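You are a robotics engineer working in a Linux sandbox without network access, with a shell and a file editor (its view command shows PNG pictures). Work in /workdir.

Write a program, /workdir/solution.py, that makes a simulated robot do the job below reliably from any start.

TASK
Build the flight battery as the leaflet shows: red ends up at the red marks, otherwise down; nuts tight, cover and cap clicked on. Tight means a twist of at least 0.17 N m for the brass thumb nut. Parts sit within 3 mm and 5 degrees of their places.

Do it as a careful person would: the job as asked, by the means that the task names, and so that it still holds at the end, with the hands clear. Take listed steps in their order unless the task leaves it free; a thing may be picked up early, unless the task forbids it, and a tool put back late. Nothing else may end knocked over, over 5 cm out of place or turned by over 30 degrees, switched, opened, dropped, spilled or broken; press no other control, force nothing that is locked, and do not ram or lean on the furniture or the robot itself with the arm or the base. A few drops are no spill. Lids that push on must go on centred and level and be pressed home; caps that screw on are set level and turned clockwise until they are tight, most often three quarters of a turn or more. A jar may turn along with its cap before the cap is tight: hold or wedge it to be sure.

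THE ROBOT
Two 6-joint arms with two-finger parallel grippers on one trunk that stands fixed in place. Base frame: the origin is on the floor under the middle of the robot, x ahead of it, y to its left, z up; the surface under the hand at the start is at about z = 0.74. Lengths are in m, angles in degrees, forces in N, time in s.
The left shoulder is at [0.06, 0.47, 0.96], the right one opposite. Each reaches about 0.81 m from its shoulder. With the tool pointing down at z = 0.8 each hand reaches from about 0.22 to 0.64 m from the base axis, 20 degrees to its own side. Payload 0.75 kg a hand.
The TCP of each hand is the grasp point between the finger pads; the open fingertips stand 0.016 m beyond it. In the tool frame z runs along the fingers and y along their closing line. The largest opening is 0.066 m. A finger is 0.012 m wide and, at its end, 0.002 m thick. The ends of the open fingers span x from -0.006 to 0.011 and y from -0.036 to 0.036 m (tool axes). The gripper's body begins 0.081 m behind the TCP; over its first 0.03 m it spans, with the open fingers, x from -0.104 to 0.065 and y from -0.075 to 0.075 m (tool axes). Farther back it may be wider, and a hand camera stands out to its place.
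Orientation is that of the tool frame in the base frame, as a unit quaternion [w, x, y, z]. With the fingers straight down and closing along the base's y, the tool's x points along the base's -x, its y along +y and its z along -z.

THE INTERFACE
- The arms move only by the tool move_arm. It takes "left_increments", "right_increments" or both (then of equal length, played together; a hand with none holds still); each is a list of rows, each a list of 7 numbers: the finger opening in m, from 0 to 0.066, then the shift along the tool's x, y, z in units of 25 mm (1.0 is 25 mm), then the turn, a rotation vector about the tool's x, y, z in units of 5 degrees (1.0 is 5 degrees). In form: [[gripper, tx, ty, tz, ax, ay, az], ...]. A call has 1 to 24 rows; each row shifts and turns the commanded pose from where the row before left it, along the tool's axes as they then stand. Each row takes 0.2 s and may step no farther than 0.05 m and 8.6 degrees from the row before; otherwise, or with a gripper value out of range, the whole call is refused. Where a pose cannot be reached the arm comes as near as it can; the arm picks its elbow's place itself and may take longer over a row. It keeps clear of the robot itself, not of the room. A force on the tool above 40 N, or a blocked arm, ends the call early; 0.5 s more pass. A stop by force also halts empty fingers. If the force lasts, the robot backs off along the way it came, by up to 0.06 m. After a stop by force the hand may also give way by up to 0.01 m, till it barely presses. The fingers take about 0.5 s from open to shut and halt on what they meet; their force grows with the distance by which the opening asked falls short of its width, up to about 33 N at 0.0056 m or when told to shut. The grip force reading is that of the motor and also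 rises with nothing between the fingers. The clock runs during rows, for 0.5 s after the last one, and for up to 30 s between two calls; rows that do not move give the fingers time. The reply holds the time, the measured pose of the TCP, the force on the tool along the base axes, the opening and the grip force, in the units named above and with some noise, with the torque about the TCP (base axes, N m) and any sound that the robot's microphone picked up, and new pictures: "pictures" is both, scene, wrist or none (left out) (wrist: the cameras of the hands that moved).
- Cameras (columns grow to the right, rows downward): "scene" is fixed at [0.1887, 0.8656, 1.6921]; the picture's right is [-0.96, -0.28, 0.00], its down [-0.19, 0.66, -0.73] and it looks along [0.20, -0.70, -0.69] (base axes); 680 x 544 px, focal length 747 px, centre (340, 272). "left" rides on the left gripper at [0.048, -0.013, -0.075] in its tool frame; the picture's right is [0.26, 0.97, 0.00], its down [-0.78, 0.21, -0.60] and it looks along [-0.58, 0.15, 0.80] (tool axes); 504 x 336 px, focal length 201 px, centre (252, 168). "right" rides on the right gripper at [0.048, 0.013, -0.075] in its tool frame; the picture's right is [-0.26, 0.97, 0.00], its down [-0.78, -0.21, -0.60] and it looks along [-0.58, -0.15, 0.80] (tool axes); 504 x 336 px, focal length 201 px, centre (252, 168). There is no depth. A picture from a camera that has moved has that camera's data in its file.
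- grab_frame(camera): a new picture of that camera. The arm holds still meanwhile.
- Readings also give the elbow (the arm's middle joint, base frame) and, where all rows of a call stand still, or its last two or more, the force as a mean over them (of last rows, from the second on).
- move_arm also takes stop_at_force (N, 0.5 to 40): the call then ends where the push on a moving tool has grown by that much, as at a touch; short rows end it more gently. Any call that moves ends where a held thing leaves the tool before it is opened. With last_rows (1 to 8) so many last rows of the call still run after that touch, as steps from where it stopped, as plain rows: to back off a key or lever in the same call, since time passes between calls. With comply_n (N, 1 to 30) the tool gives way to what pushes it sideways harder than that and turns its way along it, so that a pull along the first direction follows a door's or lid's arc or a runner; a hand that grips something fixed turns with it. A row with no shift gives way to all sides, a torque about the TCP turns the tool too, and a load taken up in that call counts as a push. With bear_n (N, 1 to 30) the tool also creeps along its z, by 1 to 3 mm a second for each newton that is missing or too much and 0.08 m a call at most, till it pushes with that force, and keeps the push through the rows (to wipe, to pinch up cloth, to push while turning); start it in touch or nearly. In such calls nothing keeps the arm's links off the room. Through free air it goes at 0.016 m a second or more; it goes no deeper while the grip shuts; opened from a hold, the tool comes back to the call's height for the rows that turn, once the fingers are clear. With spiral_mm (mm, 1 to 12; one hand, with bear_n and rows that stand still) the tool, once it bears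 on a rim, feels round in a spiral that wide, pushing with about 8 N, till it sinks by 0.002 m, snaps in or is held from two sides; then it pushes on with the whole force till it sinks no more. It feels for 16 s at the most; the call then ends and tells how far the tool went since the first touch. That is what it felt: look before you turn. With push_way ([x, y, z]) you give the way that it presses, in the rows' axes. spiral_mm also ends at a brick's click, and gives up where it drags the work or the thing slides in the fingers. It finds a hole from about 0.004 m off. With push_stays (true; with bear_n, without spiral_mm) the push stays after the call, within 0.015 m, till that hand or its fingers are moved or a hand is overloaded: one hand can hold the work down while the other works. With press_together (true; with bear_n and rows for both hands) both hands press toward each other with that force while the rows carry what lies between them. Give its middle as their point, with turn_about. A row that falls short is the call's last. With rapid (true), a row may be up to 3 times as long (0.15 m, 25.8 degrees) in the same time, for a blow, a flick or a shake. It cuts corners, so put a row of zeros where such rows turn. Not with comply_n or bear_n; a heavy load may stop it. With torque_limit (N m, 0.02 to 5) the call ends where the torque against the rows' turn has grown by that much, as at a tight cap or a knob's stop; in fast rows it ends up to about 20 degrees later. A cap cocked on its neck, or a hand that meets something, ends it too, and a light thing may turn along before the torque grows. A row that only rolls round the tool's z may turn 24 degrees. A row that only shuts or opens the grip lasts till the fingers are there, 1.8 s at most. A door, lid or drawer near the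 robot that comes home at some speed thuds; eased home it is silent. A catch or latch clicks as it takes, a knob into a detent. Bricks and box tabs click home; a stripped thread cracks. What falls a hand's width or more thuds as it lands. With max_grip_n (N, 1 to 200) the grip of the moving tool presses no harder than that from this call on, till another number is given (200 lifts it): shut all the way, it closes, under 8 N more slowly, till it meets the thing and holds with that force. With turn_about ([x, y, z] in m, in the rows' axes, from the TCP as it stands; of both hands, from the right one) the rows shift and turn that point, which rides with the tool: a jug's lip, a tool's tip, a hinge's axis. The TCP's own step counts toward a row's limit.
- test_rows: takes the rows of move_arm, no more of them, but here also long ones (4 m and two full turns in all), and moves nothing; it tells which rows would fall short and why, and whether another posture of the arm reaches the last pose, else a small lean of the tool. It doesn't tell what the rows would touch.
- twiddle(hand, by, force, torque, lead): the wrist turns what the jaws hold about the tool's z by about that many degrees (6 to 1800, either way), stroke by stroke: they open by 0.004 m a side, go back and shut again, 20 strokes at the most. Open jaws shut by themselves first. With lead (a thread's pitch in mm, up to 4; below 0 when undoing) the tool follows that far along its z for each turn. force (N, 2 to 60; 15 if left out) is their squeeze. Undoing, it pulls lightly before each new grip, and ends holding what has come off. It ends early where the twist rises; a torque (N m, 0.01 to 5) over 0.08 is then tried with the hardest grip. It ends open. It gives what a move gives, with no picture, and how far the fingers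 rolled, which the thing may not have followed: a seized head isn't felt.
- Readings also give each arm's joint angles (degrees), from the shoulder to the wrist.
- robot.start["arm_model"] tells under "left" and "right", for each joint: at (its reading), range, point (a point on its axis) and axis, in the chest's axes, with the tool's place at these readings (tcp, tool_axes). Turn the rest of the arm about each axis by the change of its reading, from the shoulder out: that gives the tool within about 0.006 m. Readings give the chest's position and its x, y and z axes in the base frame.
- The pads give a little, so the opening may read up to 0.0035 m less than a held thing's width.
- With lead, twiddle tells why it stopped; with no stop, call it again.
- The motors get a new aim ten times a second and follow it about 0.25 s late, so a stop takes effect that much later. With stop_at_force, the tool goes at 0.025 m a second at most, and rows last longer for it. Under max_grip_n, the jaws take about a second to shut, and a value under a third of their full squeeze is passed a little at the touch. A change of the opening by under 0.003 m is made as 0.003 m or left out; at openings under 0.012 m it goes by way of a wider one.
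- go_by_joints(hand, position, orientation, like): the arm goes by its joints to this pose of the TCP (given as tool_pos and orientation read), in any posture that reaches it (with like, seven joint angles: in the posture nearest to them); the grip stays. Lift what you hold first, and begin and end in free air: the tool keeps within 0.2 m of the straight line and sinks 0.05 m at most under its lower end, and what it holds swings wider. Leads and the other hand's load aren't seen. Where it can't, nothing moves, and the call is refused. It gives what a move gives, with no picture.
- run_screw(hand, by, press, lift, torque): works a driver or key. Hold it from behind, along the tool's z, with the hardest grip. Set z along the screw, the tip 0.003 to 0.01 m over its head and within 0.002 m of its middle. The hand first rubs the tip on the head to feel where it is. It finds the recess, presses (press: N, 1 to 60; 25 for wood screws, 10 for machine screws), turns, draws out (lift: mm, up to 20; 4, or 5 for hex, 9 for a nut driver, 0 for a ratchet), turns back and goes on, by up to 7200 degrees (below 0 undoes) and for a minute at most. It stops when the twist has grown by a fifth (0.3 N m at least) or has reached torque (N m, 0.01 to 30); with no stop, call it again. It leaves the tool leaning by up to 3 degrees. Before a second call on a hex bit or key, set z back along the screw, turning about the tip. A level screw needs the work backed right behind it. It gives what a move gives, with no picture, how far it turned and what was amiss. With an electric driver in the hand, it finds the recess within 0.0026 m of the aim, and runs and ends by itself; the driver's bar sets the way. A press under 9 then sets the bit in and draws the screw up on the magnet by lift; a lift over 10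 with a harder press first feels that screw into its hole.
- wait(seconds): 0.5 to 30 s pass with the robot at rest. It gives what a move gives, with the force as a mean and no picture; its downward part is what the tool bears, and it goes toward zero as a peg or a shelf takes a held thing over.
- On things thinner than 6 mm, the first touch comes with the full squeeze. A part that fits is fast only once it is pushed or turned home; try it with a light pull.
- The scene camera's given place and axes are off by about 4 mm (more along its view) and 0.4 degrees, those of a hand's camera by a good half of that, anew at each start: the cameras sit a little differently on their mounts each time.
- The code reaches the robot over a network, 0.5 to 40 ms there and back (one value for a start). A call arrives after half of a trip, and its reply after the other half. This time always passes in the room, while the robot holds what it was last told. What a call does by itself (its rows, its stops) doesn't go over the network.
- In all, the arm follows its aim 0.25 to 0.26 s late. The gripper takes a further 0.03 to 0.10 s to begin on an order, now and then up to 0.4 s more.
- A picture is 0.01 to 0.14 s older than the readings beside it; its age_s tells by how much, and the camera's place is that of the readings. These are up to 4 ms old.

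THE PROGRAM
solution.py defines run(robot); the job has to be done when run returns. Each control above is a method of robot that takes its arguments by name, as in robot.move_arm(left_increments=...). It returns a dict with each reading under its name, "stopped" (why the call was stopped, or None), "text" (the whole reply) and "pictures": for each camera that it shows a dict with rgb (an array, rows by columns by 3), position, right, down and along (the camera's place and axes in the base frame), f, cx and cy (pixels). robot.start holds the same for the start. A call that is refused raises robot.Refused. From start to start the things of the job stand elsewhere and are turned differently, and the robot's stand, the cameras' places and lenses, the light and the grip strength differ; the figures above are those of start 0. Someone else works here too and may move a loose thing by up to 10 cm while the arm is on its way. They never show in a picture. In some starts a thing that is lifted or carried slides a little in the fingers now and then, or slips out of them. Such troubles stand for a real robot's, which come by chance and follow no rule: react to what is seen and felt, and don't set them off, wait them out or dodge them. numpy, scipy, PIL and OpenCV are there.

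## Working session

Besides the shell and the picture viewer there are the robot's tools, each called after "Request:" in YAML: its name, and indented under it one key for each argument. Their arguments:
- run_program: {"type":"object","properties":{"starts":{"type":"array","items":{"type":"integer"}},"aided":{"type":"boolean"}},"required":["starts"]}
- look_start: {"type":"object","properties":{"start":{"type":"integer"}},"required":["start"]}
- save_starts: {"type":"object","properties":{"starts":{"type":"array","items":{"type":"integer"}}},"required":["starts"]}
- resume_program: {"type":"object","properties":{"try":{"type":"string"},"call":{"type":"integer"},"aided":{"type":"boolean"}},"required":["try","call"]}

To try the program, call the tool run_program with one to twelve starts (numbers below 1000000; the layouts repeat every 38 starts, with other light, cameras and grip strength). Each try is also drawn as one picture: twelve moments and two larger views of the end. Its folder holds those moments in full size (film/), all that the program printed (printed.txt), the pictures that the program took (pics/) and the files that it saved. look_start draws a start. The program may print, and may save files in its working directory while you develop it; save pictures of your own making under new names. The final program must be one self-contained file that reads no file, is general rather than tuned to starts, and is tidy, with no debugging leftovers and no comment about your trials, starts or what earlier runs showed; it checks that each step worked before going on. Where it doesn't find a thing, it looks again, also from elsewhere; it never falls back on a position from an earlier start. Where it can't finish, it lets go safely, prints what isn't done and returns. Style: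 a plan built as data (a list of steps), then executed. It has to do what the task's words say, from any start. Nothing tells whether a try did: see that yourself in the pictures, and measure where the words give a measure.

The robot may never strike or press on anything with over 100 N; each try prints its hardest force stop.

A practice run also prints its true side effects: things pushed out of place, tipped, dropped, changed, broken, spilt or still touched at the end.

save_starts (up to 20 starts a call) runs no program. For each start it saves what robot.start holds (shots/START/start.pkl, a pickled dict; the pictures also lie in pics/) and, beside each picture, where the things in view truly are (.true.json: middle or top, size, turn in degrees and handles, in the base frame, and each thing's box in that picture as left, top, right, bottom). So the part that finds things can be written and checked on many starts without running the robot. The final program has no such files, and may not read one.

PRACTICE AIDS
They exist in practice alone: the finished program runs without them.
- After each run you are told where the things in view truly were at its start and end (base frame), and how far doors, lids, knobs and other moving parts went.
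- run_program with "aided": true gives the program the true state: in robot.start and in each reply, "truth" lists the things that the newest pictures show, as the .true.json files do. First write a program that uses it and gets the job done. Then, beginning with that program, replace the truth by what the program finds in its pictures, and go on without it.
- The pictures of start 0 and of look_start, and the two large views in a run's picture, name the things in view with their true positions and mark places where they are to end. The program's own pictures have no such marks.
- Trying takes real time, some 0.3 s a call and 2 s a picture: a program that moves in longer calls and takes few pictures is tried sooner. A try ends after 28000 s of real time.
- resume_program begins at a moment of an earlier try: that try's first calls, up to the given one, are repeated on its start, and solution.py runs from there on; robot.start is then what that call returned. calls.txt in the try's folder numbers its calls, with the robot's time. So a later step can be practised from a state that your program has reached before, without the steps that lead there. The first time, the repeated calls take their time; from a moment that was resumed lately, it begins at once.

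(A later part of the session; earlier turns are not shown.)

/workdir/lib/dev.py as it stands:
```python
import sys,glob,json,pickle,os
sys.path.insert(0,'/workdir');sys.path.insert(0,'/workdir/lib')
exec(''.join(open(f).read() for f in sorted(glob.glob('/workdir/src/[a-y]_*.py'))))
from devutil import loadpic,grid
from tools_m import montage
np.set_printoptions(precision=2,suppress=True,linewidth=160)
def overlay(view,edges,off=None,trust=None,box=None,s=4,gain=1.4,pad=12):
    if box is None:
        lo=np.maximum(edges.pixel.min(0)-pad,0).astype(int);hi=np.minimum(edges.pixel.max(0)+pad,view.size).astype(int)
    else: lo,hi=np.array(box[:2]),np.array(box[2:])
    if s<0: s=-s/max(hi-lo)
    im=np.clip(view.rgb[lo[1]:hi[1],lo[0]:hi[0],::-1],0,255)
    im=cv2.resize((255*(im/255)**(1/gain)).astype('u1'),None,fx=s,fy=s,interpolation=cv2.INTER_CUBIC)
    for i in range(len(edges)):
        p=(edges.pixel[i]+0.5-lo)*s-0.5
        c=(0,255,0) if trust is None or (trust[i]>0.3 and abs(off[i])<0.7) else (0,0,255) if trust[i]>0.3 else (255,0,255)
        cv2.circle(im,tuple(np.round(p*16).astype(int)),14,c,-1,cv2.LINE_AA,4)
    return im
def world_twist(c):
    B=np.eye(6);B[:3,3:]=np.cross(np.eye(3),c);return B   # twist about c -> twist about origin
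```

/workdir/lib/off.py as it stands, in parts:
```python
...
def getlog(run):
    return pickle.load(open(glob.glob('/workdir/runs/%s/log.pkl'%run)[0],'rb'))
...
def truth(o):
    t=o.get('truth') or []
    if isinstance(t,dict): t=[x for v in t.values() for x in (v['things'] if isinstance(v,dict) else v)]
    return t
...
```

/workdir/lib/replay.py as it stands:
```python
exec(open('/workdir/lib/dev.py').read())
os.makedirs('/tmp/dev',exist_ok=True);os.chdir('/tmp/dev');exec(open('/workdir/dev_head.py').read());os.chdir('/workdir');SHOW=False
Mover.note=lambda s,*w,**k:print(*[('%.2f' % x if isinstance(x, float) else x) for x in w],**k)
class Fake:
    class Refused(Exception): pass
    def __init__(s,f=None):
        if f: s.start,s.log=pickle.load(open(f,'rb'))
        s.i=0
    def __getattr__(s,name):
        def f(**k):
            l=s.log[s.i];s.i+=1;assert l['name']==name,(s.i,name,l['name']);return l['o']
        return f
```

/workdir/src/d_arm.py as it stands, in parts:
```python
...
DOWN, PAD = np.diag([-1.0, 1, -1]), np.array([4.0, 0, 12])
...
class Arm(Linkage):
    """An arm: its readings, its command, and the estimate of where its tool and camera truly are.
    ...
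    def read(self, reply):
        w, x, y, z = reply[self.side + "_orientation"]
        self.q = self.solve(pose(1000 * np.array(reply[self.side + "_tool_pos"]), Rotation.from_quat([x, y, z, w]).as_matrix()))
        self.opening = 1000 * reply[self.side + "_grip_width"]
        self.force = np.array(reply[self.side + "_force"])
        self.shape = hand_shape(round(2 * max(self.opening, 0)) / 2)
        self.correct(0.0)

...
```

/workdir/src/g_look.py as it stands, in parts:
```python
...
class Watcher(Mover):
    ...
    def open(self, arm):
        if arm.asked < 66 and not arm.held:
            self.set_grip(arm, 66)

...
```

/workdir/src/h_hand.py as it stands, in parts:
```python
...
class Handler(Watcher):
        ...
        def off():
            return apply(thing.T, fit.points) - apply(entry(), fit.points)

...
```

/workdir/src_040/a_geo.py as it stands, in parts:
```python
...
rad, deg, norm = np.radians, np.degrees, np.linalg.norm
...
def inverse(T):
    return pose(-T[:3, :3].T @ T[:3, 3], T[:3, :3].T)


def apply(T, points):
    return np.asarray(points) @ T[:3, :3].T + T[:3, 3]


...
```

View /workdir/v/m.png

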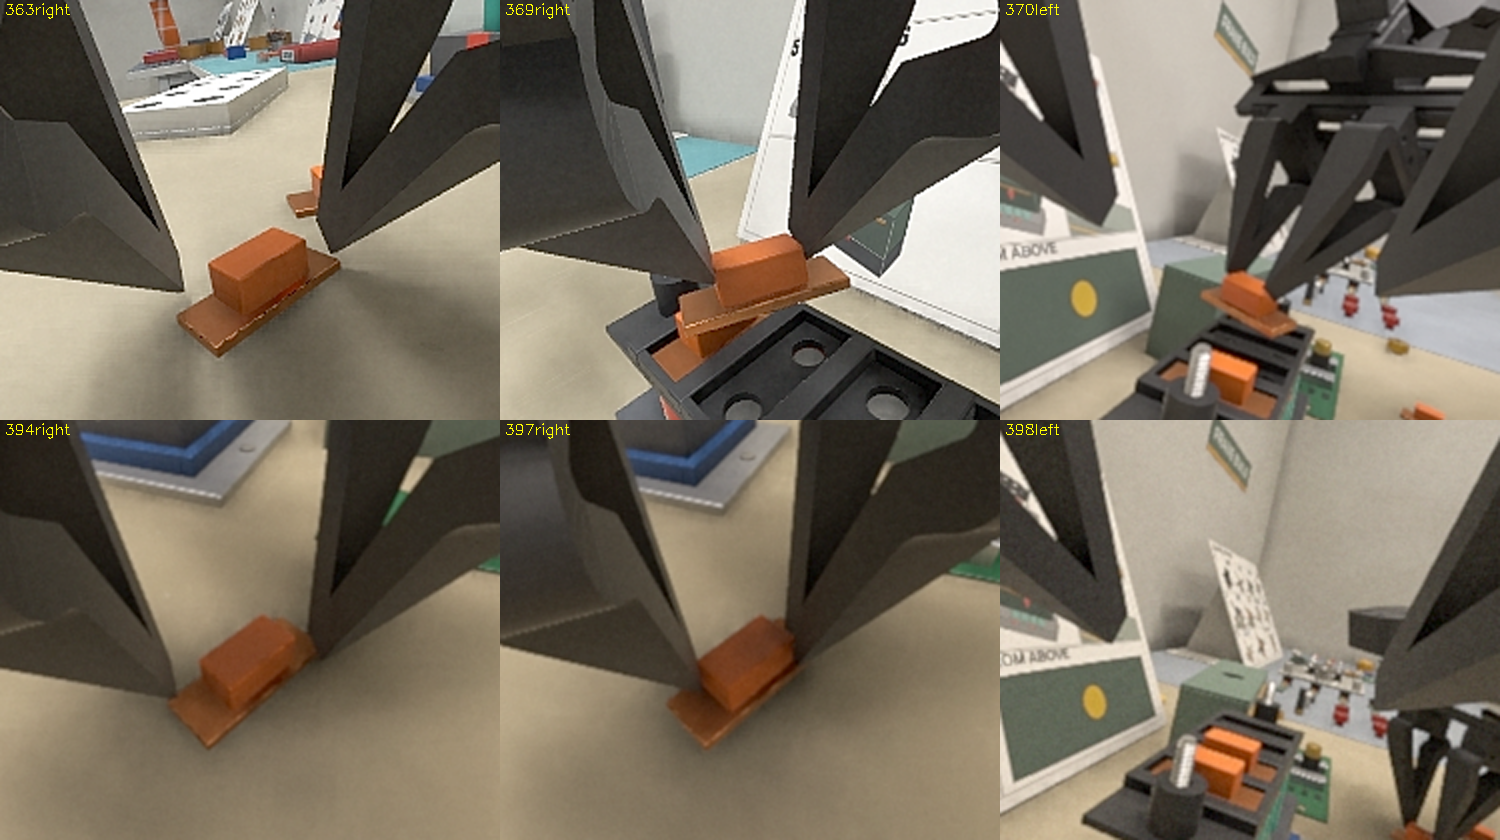

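```bash
cd /workdir && cat > slid2.py <<'E'
exec(open('/workdir/lib/off.py').read())
import re
for f in sorted(glob.glob('runs/%s_*'%sys.argv[1]),key=lambda f:int(f.split('start')[1])):
    run=f.split('/')[1]
    start,L=getlog(run)
    last=max(int(x.split('_')[-1][:-4]) for x in glob.glob(f+'/state_*.pkl'))
    d=pickle.load(open(f+'/state_%d.pkl'%last,'rb'))
    arms=[Arm(s,start) for s in ('left','right')]
    for a,s in zip(arms,d['arms']): a.error=np.r_[s['error'][:12],np.zeros(6)]
    notes=open(f+'/notes.txt').read()
    shut=[int(m) for m in re.findall(r'^(\d+) shut',notes,re.M)]
    out=[]
    for n in shut:
        o=L[n-1]['o']; a=arms['right_increments' in L[n-1]['args']]; a.read(o)
        name=min(truth(o),key=lambda t:norm(1000*np.array(t['centre'])-apply(a.T,PAD))+100*('base' in t['name']))['name']
        seq=[]
        for k in range(n,n+14):
            o=L[k-1]['o']
            if L[k-1]['name']=='grab_frame':
                if len(seq)>2 and k>n+3: break
                continue
            a.read(o)
            if k>n and a.opening>seq[0][3]+4: break
            ts=[t for t in truth(o) if t['name']==name]
            if not ts: continue
            t=min(ts,key=lambda t:norm(1000*np.array(t['centre'])-apply(a.T,PAD)+ (0,0,20*('cell' in name))))
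            seq.append((k,apply(inverse(a.T),1000*np.array(t['centre'])),t['tilt'],a.opening))
        for p,q in zip(seq,seq[1:]):
            if norm(q[1]-p[1])>2.6: out.append('   %s call %d (+%d) %s tilt %d>%d w %.1f>%.1f'%(name,q[0],q[0]-n,np.round(q[1]-p[1],1),p[2],q[2],p[3],q[3]))
    print(run,len(shut)); print('\n'.join(out))
E
python3 slid2.py 042
```

```text
042_start4 20
   round cell call 45 (+4) [ 3.4 -0.1 -2.5] tilt 1>25 w 19.6>19.6
   round cell call 46 (+5) [ 0.4  4.5 -3.4] tilt 25>0 w 19.6>19.6
   round cell call 73 (+2) [ 3.8 -0.1 -3.1] tilt 179>154 w 19.6>19.6
   round cell call 74 (+3) [-0.7  3.2 -2.8] tilt 154>179 w 19.6>19.6
   round cell call 104 (+3) [ 3.2 -2.3 -1.1] tilt 180>158 w 19.6>19.6
   round cell call 105 (+4) [-0.6 -2.9 -2.4] tilt 158>180 w 19.6>19.6
   round cell call 142 (+3) [ 2.4 -2.1 -0.2] tilt 1>20 w 19.6>19.6
   round cell call 143 (+4) [-1.1 -2.3  0.4] tilt 20>4 w 19.6>19.6
   round cell call 169 (+2) [ 4.8  1.6 -3. ] tilt 0>19 w 19.6>19.6
   round cell call 170 (+3) [2.5 3.5 0.1] tilt 19>1 w 19.6>19.6
   round cell call 196 (+2) [ 3.6  0.6 -2. ] tilt 180>163 w 19.6>19.6
   round cell call 197 (+3) [ 1.1  3.4 -2.2] tilt 163>180 w 19.6>19.6
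   round cell call 221 (+3) [ 3.  -0.3 -1.8] tilt 179>165 w 19.6>19.6
   round cell call 222 (+4) [ 1.8  3.9 -2.2] tilt 165>179 w 19.6>19.6
   round cell call 247 (+2) [ 4.6  2.6 -0.3] tilt 1>40 w 19.9>19.6
   round cell call 248 (+3) [-2.2  5.1 -2.7] tilt 40>3 w 19.6>19.6
   copper link call 389 (+2) [-3.1  0.5  1.4] tilt 0>0 w 23.4>23.4
   brass thumb nut call 509 (+3) [ 2.2  2.  -0.8] tilt 0>20 w 23.4>23.4
   brass thumb nut call 510 (+4) [0.1 5.2 1. ] tilt 20>25 w 23.4>22.0
   brass thumb nut call 511 (+5) [-2.3  1.7  1. ] tilt 25>1 w 22.0>22.0
   brass thumb nut call 848 (+1) [18.6 -0.3 15.7] tilt 0>0 w 57.0>57.0
   brass thumb nut call 849 (+2) [217.7 -93.2 -83.5] tilt 0>0 w 57.0>57.0
   brass thumb nut call 905 (+1) [14.7  0.8 19.1] tilt 0>0 w 23.8>23.8
   brass thumb nut call 906 (+2) [ 108.  -368.9   81.4] tilt 0>0 w 23.8>23.8
042_start5 20
   round cell call 53 (+4) [4.1 6.  0.6] tilt 0>21 w 19.6>19.8
   round cell call 54 (+5) [-3.5  5.  -1.7] tilt 21>1 w 19.8>19.8
   round cell call 85 (+2) [ 4.7  5.8 -1.9] tilt 179>157 w 19.6>19.6
   round cell call 86 (+3) [-3.8  5.  -2.1] tilt 157>179 w 19.6>19.6
   round cell call 116 (+2) [ 3.9  6.6 -0. ] tilt 180>154 w 19.8>19.6
   round cell call 117 (+3) [-4.4  3.9 -0.9] tilt 154>179 w 19.6>19.6
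   round cell call 147 (+4) [ 2.9 -1.6 -3.9] tilt 14>2 w 19.8>19.8
   round cell call 178 (+2) [4.2 8.3 2.7] tilt 0>34 w 19.6>19.6
   round cell call 179 (+3) [-5.8  3.6 -1. ] tilt 34>1 w 19.6>19.6
   round cell call 208 (+2) [ 3.2 -0.7 -1.9] tilt 179>162 w 19.8>19.8
   round cell call 209 (+3) [ 2.2 -3.  -4. ] tilt 162>179 w 19.8>19.8
   round cell call 240 (+2) [ 3.6 -0.3 -1.7] tilt 180>163 w 19.8>19.8
   round cell call 241 (+3) [ 1.4 -3.8 -2.7] tilt 163>179 w 19.8>19.8
   round cell call 270 (+3) [4.6 7.5 1.7] tilt 0>39 w 19.8>19.8
   round cell call 271 (+4) [-6.5  5.4 -0.5] tilt 39>2 w 19.8>19.6
   link frame call 300 (+4) [ 1.4 -3.9  0.1] tilt 0>2 w 14.0>14.0
   link frame call 301 (+5) [-0.5 -3.  -1. ] tilt 2>0 w 14.0>14.0
   link frame call 318 (+2) [1.8 2.9 0.2] tilt 0>6 w 14.0>14.0
   link frame call 319 (+3) [ 1.   4.4 -1.1] tilt 6>0 w 14.0>14.0
   copper link call 442 (+4) [2.5 1.2 0.1] tilt 0>1 w 23.7>23.7
   copper link call 458 (+3) [-2.  -1.4  2. ] tilt 11>0 w 23.7>23.7
   balance board call 488 (+5) [ 0.5  2.2 -1.4] tilt 0>2 w 17.5>17.5
   brass thumb nut call 521 (+4) [2.9 3.5 4.7] tilt 1>29 w 22.3>22.1
   brass thumb nut call 522 (+5) [-4.8  3.6  2.9] tilt 29>31 w 22.1>22.1
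   brass thumb nut call 523 (+6) [-3.1 -0.4  2.4] tilt 31>3 w 22.1>22.1
   brass thumb nut call 551 (+2) [-0.2  8.2  3.2] tilt 0>17 w 22.3>22.3
   brass thumb nut call 552 (+3) [-8.2  0.1  1.7] tilt 17>2 w 22.3>22.3
   round cell call 911 (+1) [13.1  0.7 19.4] tilt 0>0 w 23.7>23.7
   round cell call 912 (+2) [  16.6 -336.2  151.4] tilt 0>180 w 23.7>23.7
042_start7 19
   round cell call 52 (+2) [ 0.7 -3.4  1.7] tilt 0>27 w 19.8>19.8
   round cell call 53 (+3) [-2.4 -1.7  2. ] tilt 27>1 w 19.8>19.8
   round cell call 83 (+2) [-0.4 -3.7  1.3] tilt 179>161 w 19.8>19.8
   round cell call 84 (+3) [-1.5 -1.5  1.9] tilt 161>179 w 19.8>19.8
   round cell call 115 (+3) [-1.9 -5.   2. ] tilt 179>180 w 19.8>19.8
   round cell call 145 (+2) [-0.3 -3.9 -1.7] tilt 0>31 w 19.8>19.8
   round cell call 146 (+3) [ 3.2 -2.6 -3. ] tilt 31>0 w 19.8>19.8
   round cell call 174 (+2) [ 0.3 -4.  -2.9] tilt 1>37 w 19.8>19.8
   round cell call 175 (+3) [ 3.7 -1.3 -2.3] tilt 37>1 w 19.8>19.8
   round cell call 210 (+2) [ 1.2 -3.2 -2.3] tilt 179>162 w 19.8>19.8
   round cell call 211 (+3) [ 3.2 -0.2 -1.8] tilt 162>179 w 19.8>19.8
   round cell call 241 (+3) [ 2.1 -2.5 -1.8] tilt 180>173 w 19.8>19.8
   round cell call 273 (+2) [ 3.2 -1.8 -3.2] tilt 0>28 w 19.8>19.8
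   round cell call 274 (+3) [ 2.1 -0.5 -2.1] tilt 28>1 w 19.8>19.8
   link frame call 317 (+2) [ 1.3 -2.7  0.1] tilt 0>1 w 14.3>14.3
   brass thumb nut call 500 (+3) [ 2.7 -1.5  0.1] tilt 0>29 w 23.2>23.2
   brass thumb nut call 501 (+4) [-2.1 -3.6 -4.6] tilt 29>0 w 23.2>23.2
   brass thumb nut call 871 (+1) [20.3  0.1 17. ] tilt 0>0 w 57.3>57.3
   brass thumb nut call 872 (+2) [ 234.6  -66.2 -106.6] tilt 0>0 w 57.3>57.3
   brass thumb nut call 924 (+1) [11.9  0.2 21.4] tilt 0>0 w 24.0>24.0
   brass thumb nut call 925 (+2) [ -66.2 -254.7  202.5] tilt 0>0 w 24.0>24.0
042_start8 21
   round cell call 44 (+2) [-2.3  3.6  4.4] tilt 0>23 w 19.8>19.8
   round cell call 45 (+3) [-3.4 -0.8  4. ] tilt 23>1 w 19.8>19.8
   round cell call 78 (+2) [-3.5  2.3  3.6] tilt 179>159 w 19.8>19.5
   round cell call 79 (+3) [-2.3 -1.3  3.3] tilt 159>179 w 19.5>19.5
   round cell call 120 (+2) [-4.2  0.7  3.3] tilt 180>160 w 19.5>19.5
   round cell call 121 (+3) [-1.9 -2.1  2.9] tilt 160>179 w 19.5>19.5
   round cell call 159 (+2) [-0.2  6.3 -2.5] tilt 1>18 w 19.8>19.8
   round cell call 160 (+3) [3.4 2.7 0.1] tilt 18>1 w 19.8>19.8
   round cell call 187 (+3) [-4.5  0.7  4.7] tilt 1>32 w 19.8>19.8
   round cell call 188 (+4) [-1.2 -2.6  4.4] tilt 32>1 w 19.8>20.0
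   round cell call 214 (+2) [-1.6  6.3 -1.7] tilt 180>167 w 19.8>19.8
   round cell call 215 (+3) [ 3.5  2.4 -0.4] tilt 167>179 w 19.8>19.8
   round cell call 240 (+2) [-0.1  5.2 -1.9] tilt 180>167 w 19.8>19.8
   round cell call 241 (+3) [3.  2.2 0.3] tilt 167>179 w 19.8>19.8
   round cell call 275 (+3) [-0.4  6.1  0.2] tilt 0>0 w 19.8>19.8
   copper link call 399 (+4) [ 3.7 -2.7 -0.3] tilt 0>8 w 23.8>23.8
   copper link call 442 (+5) [-0.4  3.8  0.4] tilt 1>0 w 23.8>23.8
   copper link call 459 (+3) [ 2.7 -4.8 -0.5] tilt 4>0 w 23.8>23.8
   brass thumb nut call 516 (+3) [-4.8 -0.2  3.6] tilt 0>24 w 23.5>23.5
   brass thumb nut call 517 (+4) [-0.7 -8.3  3.7] tilt 24>1 w 23.5>23.5
   brass thumb nut call 543 (+2) [ 0.2 -1.9  1.9] tilt 1>1 w 22.5>22.5
   brass thumb nut call 870 (+1) [ 2.2  1.5 10.5] tilt 0>0 w 57.8>57.8
   brass thumb nut call 873 (+4) [-21.8  20.4   2.2] tilt 0>0 w 57.8>57.8
   brass thumb nut call 874 (+5) [-1.4 -0.4 -7.8] tilt 0>0 w 57.8>57.8
   brass thumb nut call 875 (+6) [-0.6  0.2 -2.8] tilt 0>0 w 57.8>57.8
   connector cap call 950 (+2) [ 1.7 -2.5  2.2] tilt 0>1 w 24.0>24.0
042_start11 21
   round cell call 150 (+3) [-2.3 -1.6 -0.2] tilt 0>26 w 19.6>19.6
   brass thumb nut call 522 (+4) [-1.4 -1.5 -1.9] tilt 35>0 w 23.8>23.8
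   brass thumb nut call 871 (+1) [17.5 -1.7 15.5] tilt 0>0 w 57.3>57.3
   brass thumb nut call 872 (+2) [183.1   2.8  24.7] tilt 0>0 w 57.3>57.3
   brass thumb nut call 873 (+3) [  62.6  -10.  -137.9] tilt 0>0 w 57.3>57.3
   brass thumb nut call 923 (+1) [14.4 -0.3 21.2] tilt 0>0 w 24.0>24.0
   brass thumb nut call 924 (+2) [ 137.6 -270.9   62.3] tilt 0>0 w 24.0>24.0
042_start12 19
   round cell call 54 (+5) [-4.9 -1.7  2.6] tilt 1>28 w 19.8>19.8
   round cell call 55 (+6) [ 0.8 -5.8  1.8] tilt 28>0 w 19.8>19.8
   round cell call 85 (+2) [-3.1 -1.4  3. ] tilt 179>152 w 19.8>19.8
   round cell call 86 (+3) [-0.9 -5.9  2.7] tilt 152>179 w 19.8>19.8
   round cell call 115 (+2) [-4.1 -1.3  1.6] tilt 180>151 w 19.8>19.8
   round cell call 116 (+3) [ 2.5 -6.8  4.5] tilt 151>180 w 19.8>19.8
   round cell call 157 (+2) [-3.5 -0.3  2.7] tilt 1>31 w 19.9>19.9
   round cell call 158 (+3) [-2.8  1.9  3.9] tilt 31>1 w 19.9>19.9
   round cell call 190 (+3) [-5.  -0.1  1.5] tilt 1>45 w 19.8>19.8
   round cell call 191 (+4) [ 1.9 -8.6  2.5] tilt 45>1 w 19.8>19.8
   round cell call 219 (+2) [-5.8 -2.5  1.8] tilt 180>160 w 19.8>19.8
   round cell call 220 (+3) [ 0.5 -4.9  1.2] tilt 160>179 w 19.8>19.8
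   round cell call 246 (+2) [-3.4 -2.8  1. ] tilt 180>167 w 19.8>19.8
   round cell call 247 (+3) [ 0.  -3.8  1.1] tilt 167>179 w 19.8>19.8
   round cell call 279 (+3) [-2.8  0.   2.7] tilt 0>0 w 19.8>19.8
   copper link call 338 (+6) [-2.4 -3.7 -0. ] tilt 12>1 w 23.7>23.7
   balance board call 450 (+2) [ 3.  -0.6  4.3] tilt 0>1 w 17.8>17.8
   brass thumb nut call 483 (+4) [ 1.4 -1.8 -2.5] tilt 0>13 w 22.5>22.5
   brass thumb nut call 484 (+5) [ 1.9  0.1 -2.1] tilt 13>1 w 22.5>22.5
   brass thumb nut call 846 (+1) [2.1 0.8 7.4] tilt 0>0 w 57.6>57.6
   brass thumb nut call 849 (+4) [-9.8 11.3  6.5] tilt 0>0 w 57.6>57.5
   brass thumb nut call 850 (+5) [-1.  -1.2 -3.7] tilt 0>0 w 57.5>57.5
   brass thumb nut call 851 (+6) [-1.   0.3 -2.4] tilt 0>0 w 57.5>57.5
   brass thumb nut call 868 (+1) [19.7 -0.5 16.6] tilt 0>0 w 57.4>57.4
   brass thumb nut call 870 (+3) [ 237.3  -77.9 -106.8] tilt 0>0 w 57.4>57.4
   round cell call 921 (+1) [14.7 -0.4 18.4] tilt 0>0 w 23.8>23.8
   round cell call 922 (+2) [  23.6 -244.5  150.5] tilt 0>180 w 23.8>23.8
042_start14 18
   round cell call 280 (+3) [2.4 1.8 0.2] tilt 0>32 w 20.0>20.0
   brass thumb nut call 846 (+1) [18.7 -0.4 16.6] tilt 0>0 w 57.5>57.5
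   brass thumb nut call 847 (+2) [212.8 -80.9 -80.2] tilt 0>0 w 57.5>57.5
   brass thumb nut call 899 (+1) [16.  -0.5 19.6] tilt 0>0 w 23.8>23.8
   brass thumb nut call 900 (+2) [ -30.6 -190.   191.2] tilt 0>0 w 23.8>23.8
042_start15 11
   round cell call 102 (+4) [ 0.9 -3.2  0.4] tilt 150>180 w 19.6>19.6
   round cell call 259 (+2) [-1.9 -0.8  1.7] tilt 180>163 w 19.7>19.7
042_start16 21
   round cell call 60 (+6) [-0.8  2.4  2. ] tilt 19>1 w 19.6>19.7
   round cell call 90 (+3) [-0.1  2.3  1.7] tilt 165>179 w 19.7>19.7
   round cell call 152 (+4) [-1.6  2.4  2.3] tilt 16>1 w 19.8>19.8
   round cell call 182 (+2) [-1.1  1.7  2.4] tilt 0>27 w 19.7>19.7
   round cell call 183 (+3) [-0.8  0.6  2.5] tilt 27>0 w 19.7>19.7
   round cell call 210 (+3) [ 2.6  3.  -0.3] tilt 171>180 w 19.7>19.7
   round cell call 241 (+3) [ 2.4  2.9 -1.4] tilt 180>180 w 19.8>19.8
   link frame call 321 (+3) [0.8 1.9 2.6] tilt 0>1 w 14.1>14.1
   copper link call 438 (+4) [ 0.6 -3.  -0.7] tilt 0>0 w 23.6>23.6
   brass thumb nut call 512 (+3) [-2.2 -0.1  2. ] tilt 1>20 w 22.4>22.4
   brass thumb nut call 513 (+4) [-0.8 -6.   3.6] tilt 20>2 w 22.4>22.3
   brass thumb nut call 543 (+2) [ 0.  -1.5  2.3] tilt 0>1 w 23.5>23.5
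   brass thumb nut call 850 (+1) [ 3.7  1.  12.2] tilt 0>0 w 58.3>58.3
   brass thumb nut call 853 (+4) [-11.8 -49.4   5.2] tilt 0>0 w 58.3>58.3
   brass thumb nut call 854 (+5) [-0.5 -0.9 -4.5] tilt 0>0 w 58.3>58.3
   brass thumb nut call 855 (+6) [-1.3 -1.8 -3.8] tilt 0>0 w 58.3>58.3
   brass thumb nut call 867 (+1) [19.1  1.4 19.9] tilt 0>0 w 57.3>57.3
   brass thumb nut call 869 (+3) [249.2 -42.4 -93.8] tilt 0>0 w 57.3>57.3
   brass thumb nut call 917 (+1) [18.4  0.4 18.7] tilt 0>0 w 24.0>24.0
   brass thumb nut call 918 (+2) [  18.3 -345.3  159.3] tilt 0>0 w 24.0>24.0
042_start17 19
   round cell call 59 (+5) [ 1.1 -1.6 -2.6] tilt 1>28 w 19.6>19.6
   round cell call 60 (+6) [ 2.4 -2.1 -2.7] tilt 28>1 w 19.6>19.6
   round cell call 90 (+2) [ 0.6 -2.8 -1.9] tilt 180>152 w 19.6>19.6
   round cell call 91 (+3) [ 1.6 -1.4 -2.7] tilt 152>180 w 19.6>19.6
   round cell call 117 (+2) [ 2.1 -2.  -1.9] tilt 180>158 w 19.6>19.7
   round cell call 118 (+3) [-0.7 -5.4 -0. ] tilt 158>179 w 19.7>19.7
   round cell call 145 (+3) [ 3.2 -2.5 -1. ] tilt 0>22 w 19.5>19.5
   round cell call 146 (+4) [-1.7 -5.7 -0.3] tilt 22>0 w 19.5>19.5
   round cell call 198 (+2) [ 2.7 -1.1 -1.5] tilt 1>39 w 19.7>19.6
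   round cell call 199 (+3) [ 4.   0.5 -3.1] tilt 39>1 w 19.6>19.6
   round cell call 248 (+2) [ 1.3 -2.3 -1.3] tilt 180>156 w 19.5>19.5
   round cell call 249 (+3) [ 3.7 -0.4 -3.1] tilt 156>179 w 19.5>19.6
   round cell call 279 (+4) [ 1.9 -0.6 -1.9] tilt 164>180 w 19.6>19.6
   round cell call 306 (+2) [ 3.1 -1.  -1.5] tilt 0>41 w 19.6>19.6
   round cell call 307 (+3) [ 2.3  0.2 -3.3] tilt 41>0 w 19.6>19.6
   link frame call 361 (+3) [ 0.7 -2.7 -0.6] tilt 0>1 w 14.1>14.1
   copper link call 431 (+3) [ 1.4 -2.2 -1.8] tilt 7>0 w 23.4>23.2
   copper link call 489 (+4) [ 1.2 -3.  -0. ] tilt 0>0 w 23.7>23.7
   copper link call 506 (+2) [-0.   2.9  0.2] tilt 0>9 w 23.4>23.4
   brass thumb nut call 591 (+3) [ 4.1  3.6 -2. ] tilt 1>14 w 23.1>23.1
   brass thumb nut call 592 (+4) [-1.6  5.5  1.3] tilt 14>3 w 23.1>22.1
   brass thumb nut call 620 (+3) [ 5.7 -5.  -1.3] tilt 1>1 w 22.4>22.4
042_start18 18
   round cell call 54 (+5) [-3.2 -0.5  2.6] tilt 1>28 w 19.4>19.4
   round cell call 55 (+6) [-0.1 -2.5  2.8] tilt 28>0 w 19.4>19.4
   round cell call 82 (+2) [-3.3  0.6  3.1] tilt 180>156 w 19.4>19.4
   round cell call 83 (+3) [-0.5 -2.8  2. ] tilt 156>180 w 19.4>19.4
   round cell call 112 (+2) [-3.1  2.3  1.6] tilt 180>157 w 19.4>19.4
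   round cell call 113 (+3) [0.7 3.2 1.9] tilt 157>180 w 19.4>19.4
   round cell call 141 (+3) [-2.8  3.   0. ] tilt 1>27 w 19.8>19.8
   round cell call 142 (+4) [1.5 4.2 1.8] tilt 27>0 w 19.8>19.8
   round cell call 173 (+2) [-3.6 -1.5  1.6] tilt 1>39 w 19.4>19.4
   round cell call 174 (+3) [ 0.9 -3.1  3.2] tilt 39>1 w 19.4>19.4
   round cell call 216 (+2) [-3.7  3.9  0.8] tilt 180>160 w 19.8>19.8
   round cell call 217 (+3) [1.5 3.6 0.4] tilt 160>180 w 19.8>19.8
   round cell call 246 (+3) [-3.5  0.4  1.4] tilt 180>167 w 19.8>19.8
   round cell call 247 (+4) [-1.2 -2.   2.8] tilt 167>179 w 19.8>19.4
   round cell call 276 (+2) [-2.3  2.5  2.2] tilt 1>8 w 19.4>19.4
   round cell call 277 (+3) [-0.6  2.5  1. ] tilt 8>1 w 19.4>19.4
   brass thumb nut call 485 (+4) [-0.5 -2.9  1.1] tilt 19>23 w 23.8>23.8
   brass thumb nut call 486 (+5) [ 1.1 -2.4 -0.5] tilt 23>1 w 23.8>23.8
   brass thumb nut call 884 (+1) [17.5  0.4 17.1] tilt 0>0 w 23.8>23.8
   brass thumb nut call 885 (+2) [ -19.  -281.8  195.6] tilt 0>0 w 23.8>23.8
042_start19 20
   round cell call 71 (+5) [ 4.   2.9 -1.4] tilt 1>29 w 19.5>19.5
   round cell call 72 (+6) [-1.8  2.  -3.7] tilt 29>1 w 19.5>19.5
   round cell call 105 (+3) [ 4.   2.8 -1.7] tilt 179>154 w 19.5>19.5
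   round cell call 106 (+4) [-1.   2.8 -3.3] tilt 154>179 w 19.5>19.5
   round cell call 131 (+2) [ 4.   4.  -0.9] tilt 179>154 w 19.7>19.5
   round cell call 132 (+3) [-1.9  2.4 -2.6] tilt 154>179 w 19.5>19.5
   round cell call 159 (+2) [ 4.7  0.4 -1.9] tilt 0>30 w 19.5>19.5
   round cell call 160 (+3) [ 0.9 -5.1 -3.4] tilt 30>0 w 19.5>19.5
   round cell call 191 (+3) [ 4.2  3.  -2.1] tilt 0>20 w 19.5>19.5
   round cell call 192 (+4) [-1.   2.6 -2.6] tilt 20>0 w 19.5>19.5
   round cell call 218 (+2) [ 4.8  3.  -2. ] tilt 180>163 w 19.5>19.7
   round cell call 219 (+3) [-1.2  2.9 -2.2] tilt 163>179 w 19.7>19.7
   round cell call 250 (+2) [ 2.9  1.8 -2.4] tilt 180>165 w 19.5>19.5
   round cell call 251 (+3) [ 0.9  4.7 -1.4] tilt 165>180 w 19.5>19.5
   round cell call 277 (+3) [ 4.9  3.9 -0.4] tilt 0>46 w 19.7>19.7
   round cell call 278 (+4) [-3.1  5.7 -4.3] tilt 46>1 w 19.7>19.7
   link frame call 311 (+5) [-1.   2.9  0.6] tilt 0>1 w 14.7>14.7
   brass thumb nut call 512 (+4) [ 1.6  4.5 -0. ] tilt 1>26 w 23.1>22.9
   brass thumb nut call 513 (+5) [-5.1  3.8  1.1] tilt 26>0 w 22.9>22.9
   brass thumb nut call 539 (+1) [ 1.2  2.1 13.2] tilt 0>0 w 57.5>57.5
   brass thumb nut call 542 (+4) [  -3.6 -119.3    8. ] tilt 0>0 w 57.5>57.5
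   brass thumb nut call 543 (+5) [-0.8 -0.4 -4.8] tilt 0>0 w 57.5>57.5
   brass thumb nut call 544 (+6) [-1.1 -0.2 -4.3] tilt 0>0 w 57.5>57.5
   brass thumb nut call 545 (+7) [-1.4 -3.3 -4. ] tilt 0>0 w 57.5>57.5
   brass thumb nut call 876 (+1) [19.8  0.7 17.4] tilt 0>0 w 57.1>57.1
   brass thumb nut call 877 (+2) [162.9  53.6  30.7] tilt 0>0 w 57.1>57.1
   brass thumb nut call 878 (+3) [  71.8   21.7 -135.4] tilt 0>0 w 57.1>57.1
   brass thumb nut call 928 (+1) [15.1 -1.8 21.7] tilt 0>0 w 23.7>23.7
   brass thumb nut call 929 (+2) [-101.9   50.4  247.9] tilt 0>0 w 23.7>23.7
   brass thumb nut call 930 (+3) [ -62.8 -184.7   21.2] tilt 0>0 w 23.7>23.7
```

```bash
cd /workdir && grep -h "at grip" runs/04[012]_*/notes.txt | awk '{print $4}' | sort | uniq -c; grep "at grip [FN]" runs/04[012]_*/notes.txt | cut -c1-120; grep -h "gone" runs/04[012]_*/notes.txt; ls runs/042_start17 | head -30 | tr '\n' ' '; head -c 900 runs/042_start17/calls.txt; ls runs/042_start17/pics | head -8; cat lib/ed.py; cat lib/replay.py
```

```text
     11 False
    440 True
runs/040_start12/notes.txt:92 at grip False 0.46 [ 0.02 -0.02  1.53 -0.   -0.01 -0.01]
runs/040_start12/notes.txt:127 at grip False 0.49 [ 1.17 -0.18 -0.14  0.   -0.    0.  ]
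runs/040_start9/notes.txt:614 at grip False 0.60 [-0.42 -0.05  0.11 -0.    0.   -0.  ]
runs/041_start10/notes.txt:551 at grip False 0.59 [-0.41 -0.61 -1.52 -0.01 -0.   -0.  ]
runs/041_start12/notes.txt:46 at grip False 0.46 [ 0.28 -0.    0.59 -0.01 -0.   -0.  ]
runs/041_start12/notes.txt:80 at grip False 0.45 [-1.21  0.41 -0.3   0.    0.01 -0.  ]
runs/042_start12/notes.txt:48 at grip False 0.49 [-0.22  0.51 -1.36  0.   -0.   -0.01]
runs/042_start12/notes.txt:82 at grip False 0.42 [-0.9   0.89 -0.82  0.    0.01 -0.  ]
runs/042_start15/notes.txt:392 at grip False 0.08 [-0.16 -0.76  1.34 -0.   -0.   -0.  ]
runs/042_start17/notes.txt:532 at grip False 0.00 [ 0.43  0.87  1.53  0.   -0.01  0.  ]
runs/042_start8/notes.txt:540 at grip False 0.59 [-0.59 -0.08 -0.62 -0.   -0.    0.01]
527 gone board 0.00 0.00
247 gone cell, red up 0.97 45.81
393 gone cell, red down 0.32 1.91
467 gone frame 0.55 3.06
183 gone cell, red up 0.48 64.59
235 gone cell, red up 0.03 0.01
143 gone cell, red down 0.16 0.37
645 gone nut 0.24 1.85
818 gone cover 0.14 3.47
calls.txt film film.png log.pkl notes.txt pics printed.txt solution.py state_103.pkl state_116.pkl state_126.pkl state_127.pkl state_131.pkl state_143.pkl state_179.pkl state_183.pkl state_197.pkl state_229.pkl state_230.pkl state_234.pkl state_247.pkl state_260.pkl state_261.pkl state_265.pkl state_276.pkl state_288.pkl state_290.pkl state_294.pkl state_305.pkl state_320.pkl 1 0.9 s go_by_joints
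2 5.3 s move_arm
3 6.0 s go_by_joints
4 8.8 s move_arm
5 8.8 s grab_frame
6 21.8 s move_arm
7 25.0 s move_arm
8 27.9 s move_arm
9 27.9 s grab_frame
10 35.2 s move_arm
11 35.2 s grab_frame
12 43.2 s move_arm
13 46.7 s move_arm
14 51.5 s move_arm
15 51.5 s grab_frame
16 58.8 s move_arm
17 61.9 s move_arm
18 61.9 s grab_frame
19 67.0 s move_arm
20 67.0 s grab_frame
21 72.2 s move_arm
22 72.2 s grab_frame
23 77.3 s move_arm
24 77.3 s grab_frame
25 82.3 s move_arm
26 82.3 s grab_frame
27 85.7 s move_arm
28 85.7 s grab_frame
29 91.3 s move_arm
30 91.3 s grab_frame
31 94.9 s move_arm
32 97.8 s move_arm
33 97.8 s grab_frame
34 101.6 s move_arm
35 104.5 s move_arm
36 104.5 s grab_frame
37 109.7 s move_arm
38 109.7 s grab_frame
39 113.9 s move_arm
40 113.9 s grab_frame
41 118.7 s move_arm
42 118.7 s grab_frame
43 121.2 s move_arm
44 121.2 s grab_frame
45 122.6 s move_arm
46 12000_left.json
000_left.png
000_right.json
000_right.png
000_scene.json
000_scene.png
006_right.json
006_right.png
def sub(f,a,b,n=1):
    f='/workdir/src/'+f if not f.startswith('/') else f
    s=open(f).read(); assert a in s,(f,a); open(f,'w').write(s.replace(a,b,n))
def between(f,a,b,new):
    """Replace from the start of a up to (not including) b; b=None: to the end."""
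    f='/workdir/src/'+f if not f.startswith('/') else f
    s=open(f).read(); i=s.index(a); j=len(s) if b is None else s.index(b,i+1)
    open(f,'w').write(s[:i]+new+s[j:])
exec(open('/workdir/lib/dev.py').read())
os.makedirs('/tmp/dev',exist_ok=True);os.chdir('/tmp/dev');exec(open('/workdir/dev_head.py').read());os.chdir('/workdir');SHOW=False
Mover.note=lambda s,*w,**k:print(*[('%.2f' % x if isinstance(x, float) else x) for x in w],**k)
class Fake:
    class Refused(Exception): pass
    def __init__(s,f=None):
        if f: s.start,s.log=pickle.load(open(f,'rb'))
        s.i=0
    def __getattr__(s,name):
        def f(**k):
            l=s.log[s.i];s.i+=1;assert l['name']==name,(s.i,name,l['name']);return l['o']
        return f
```

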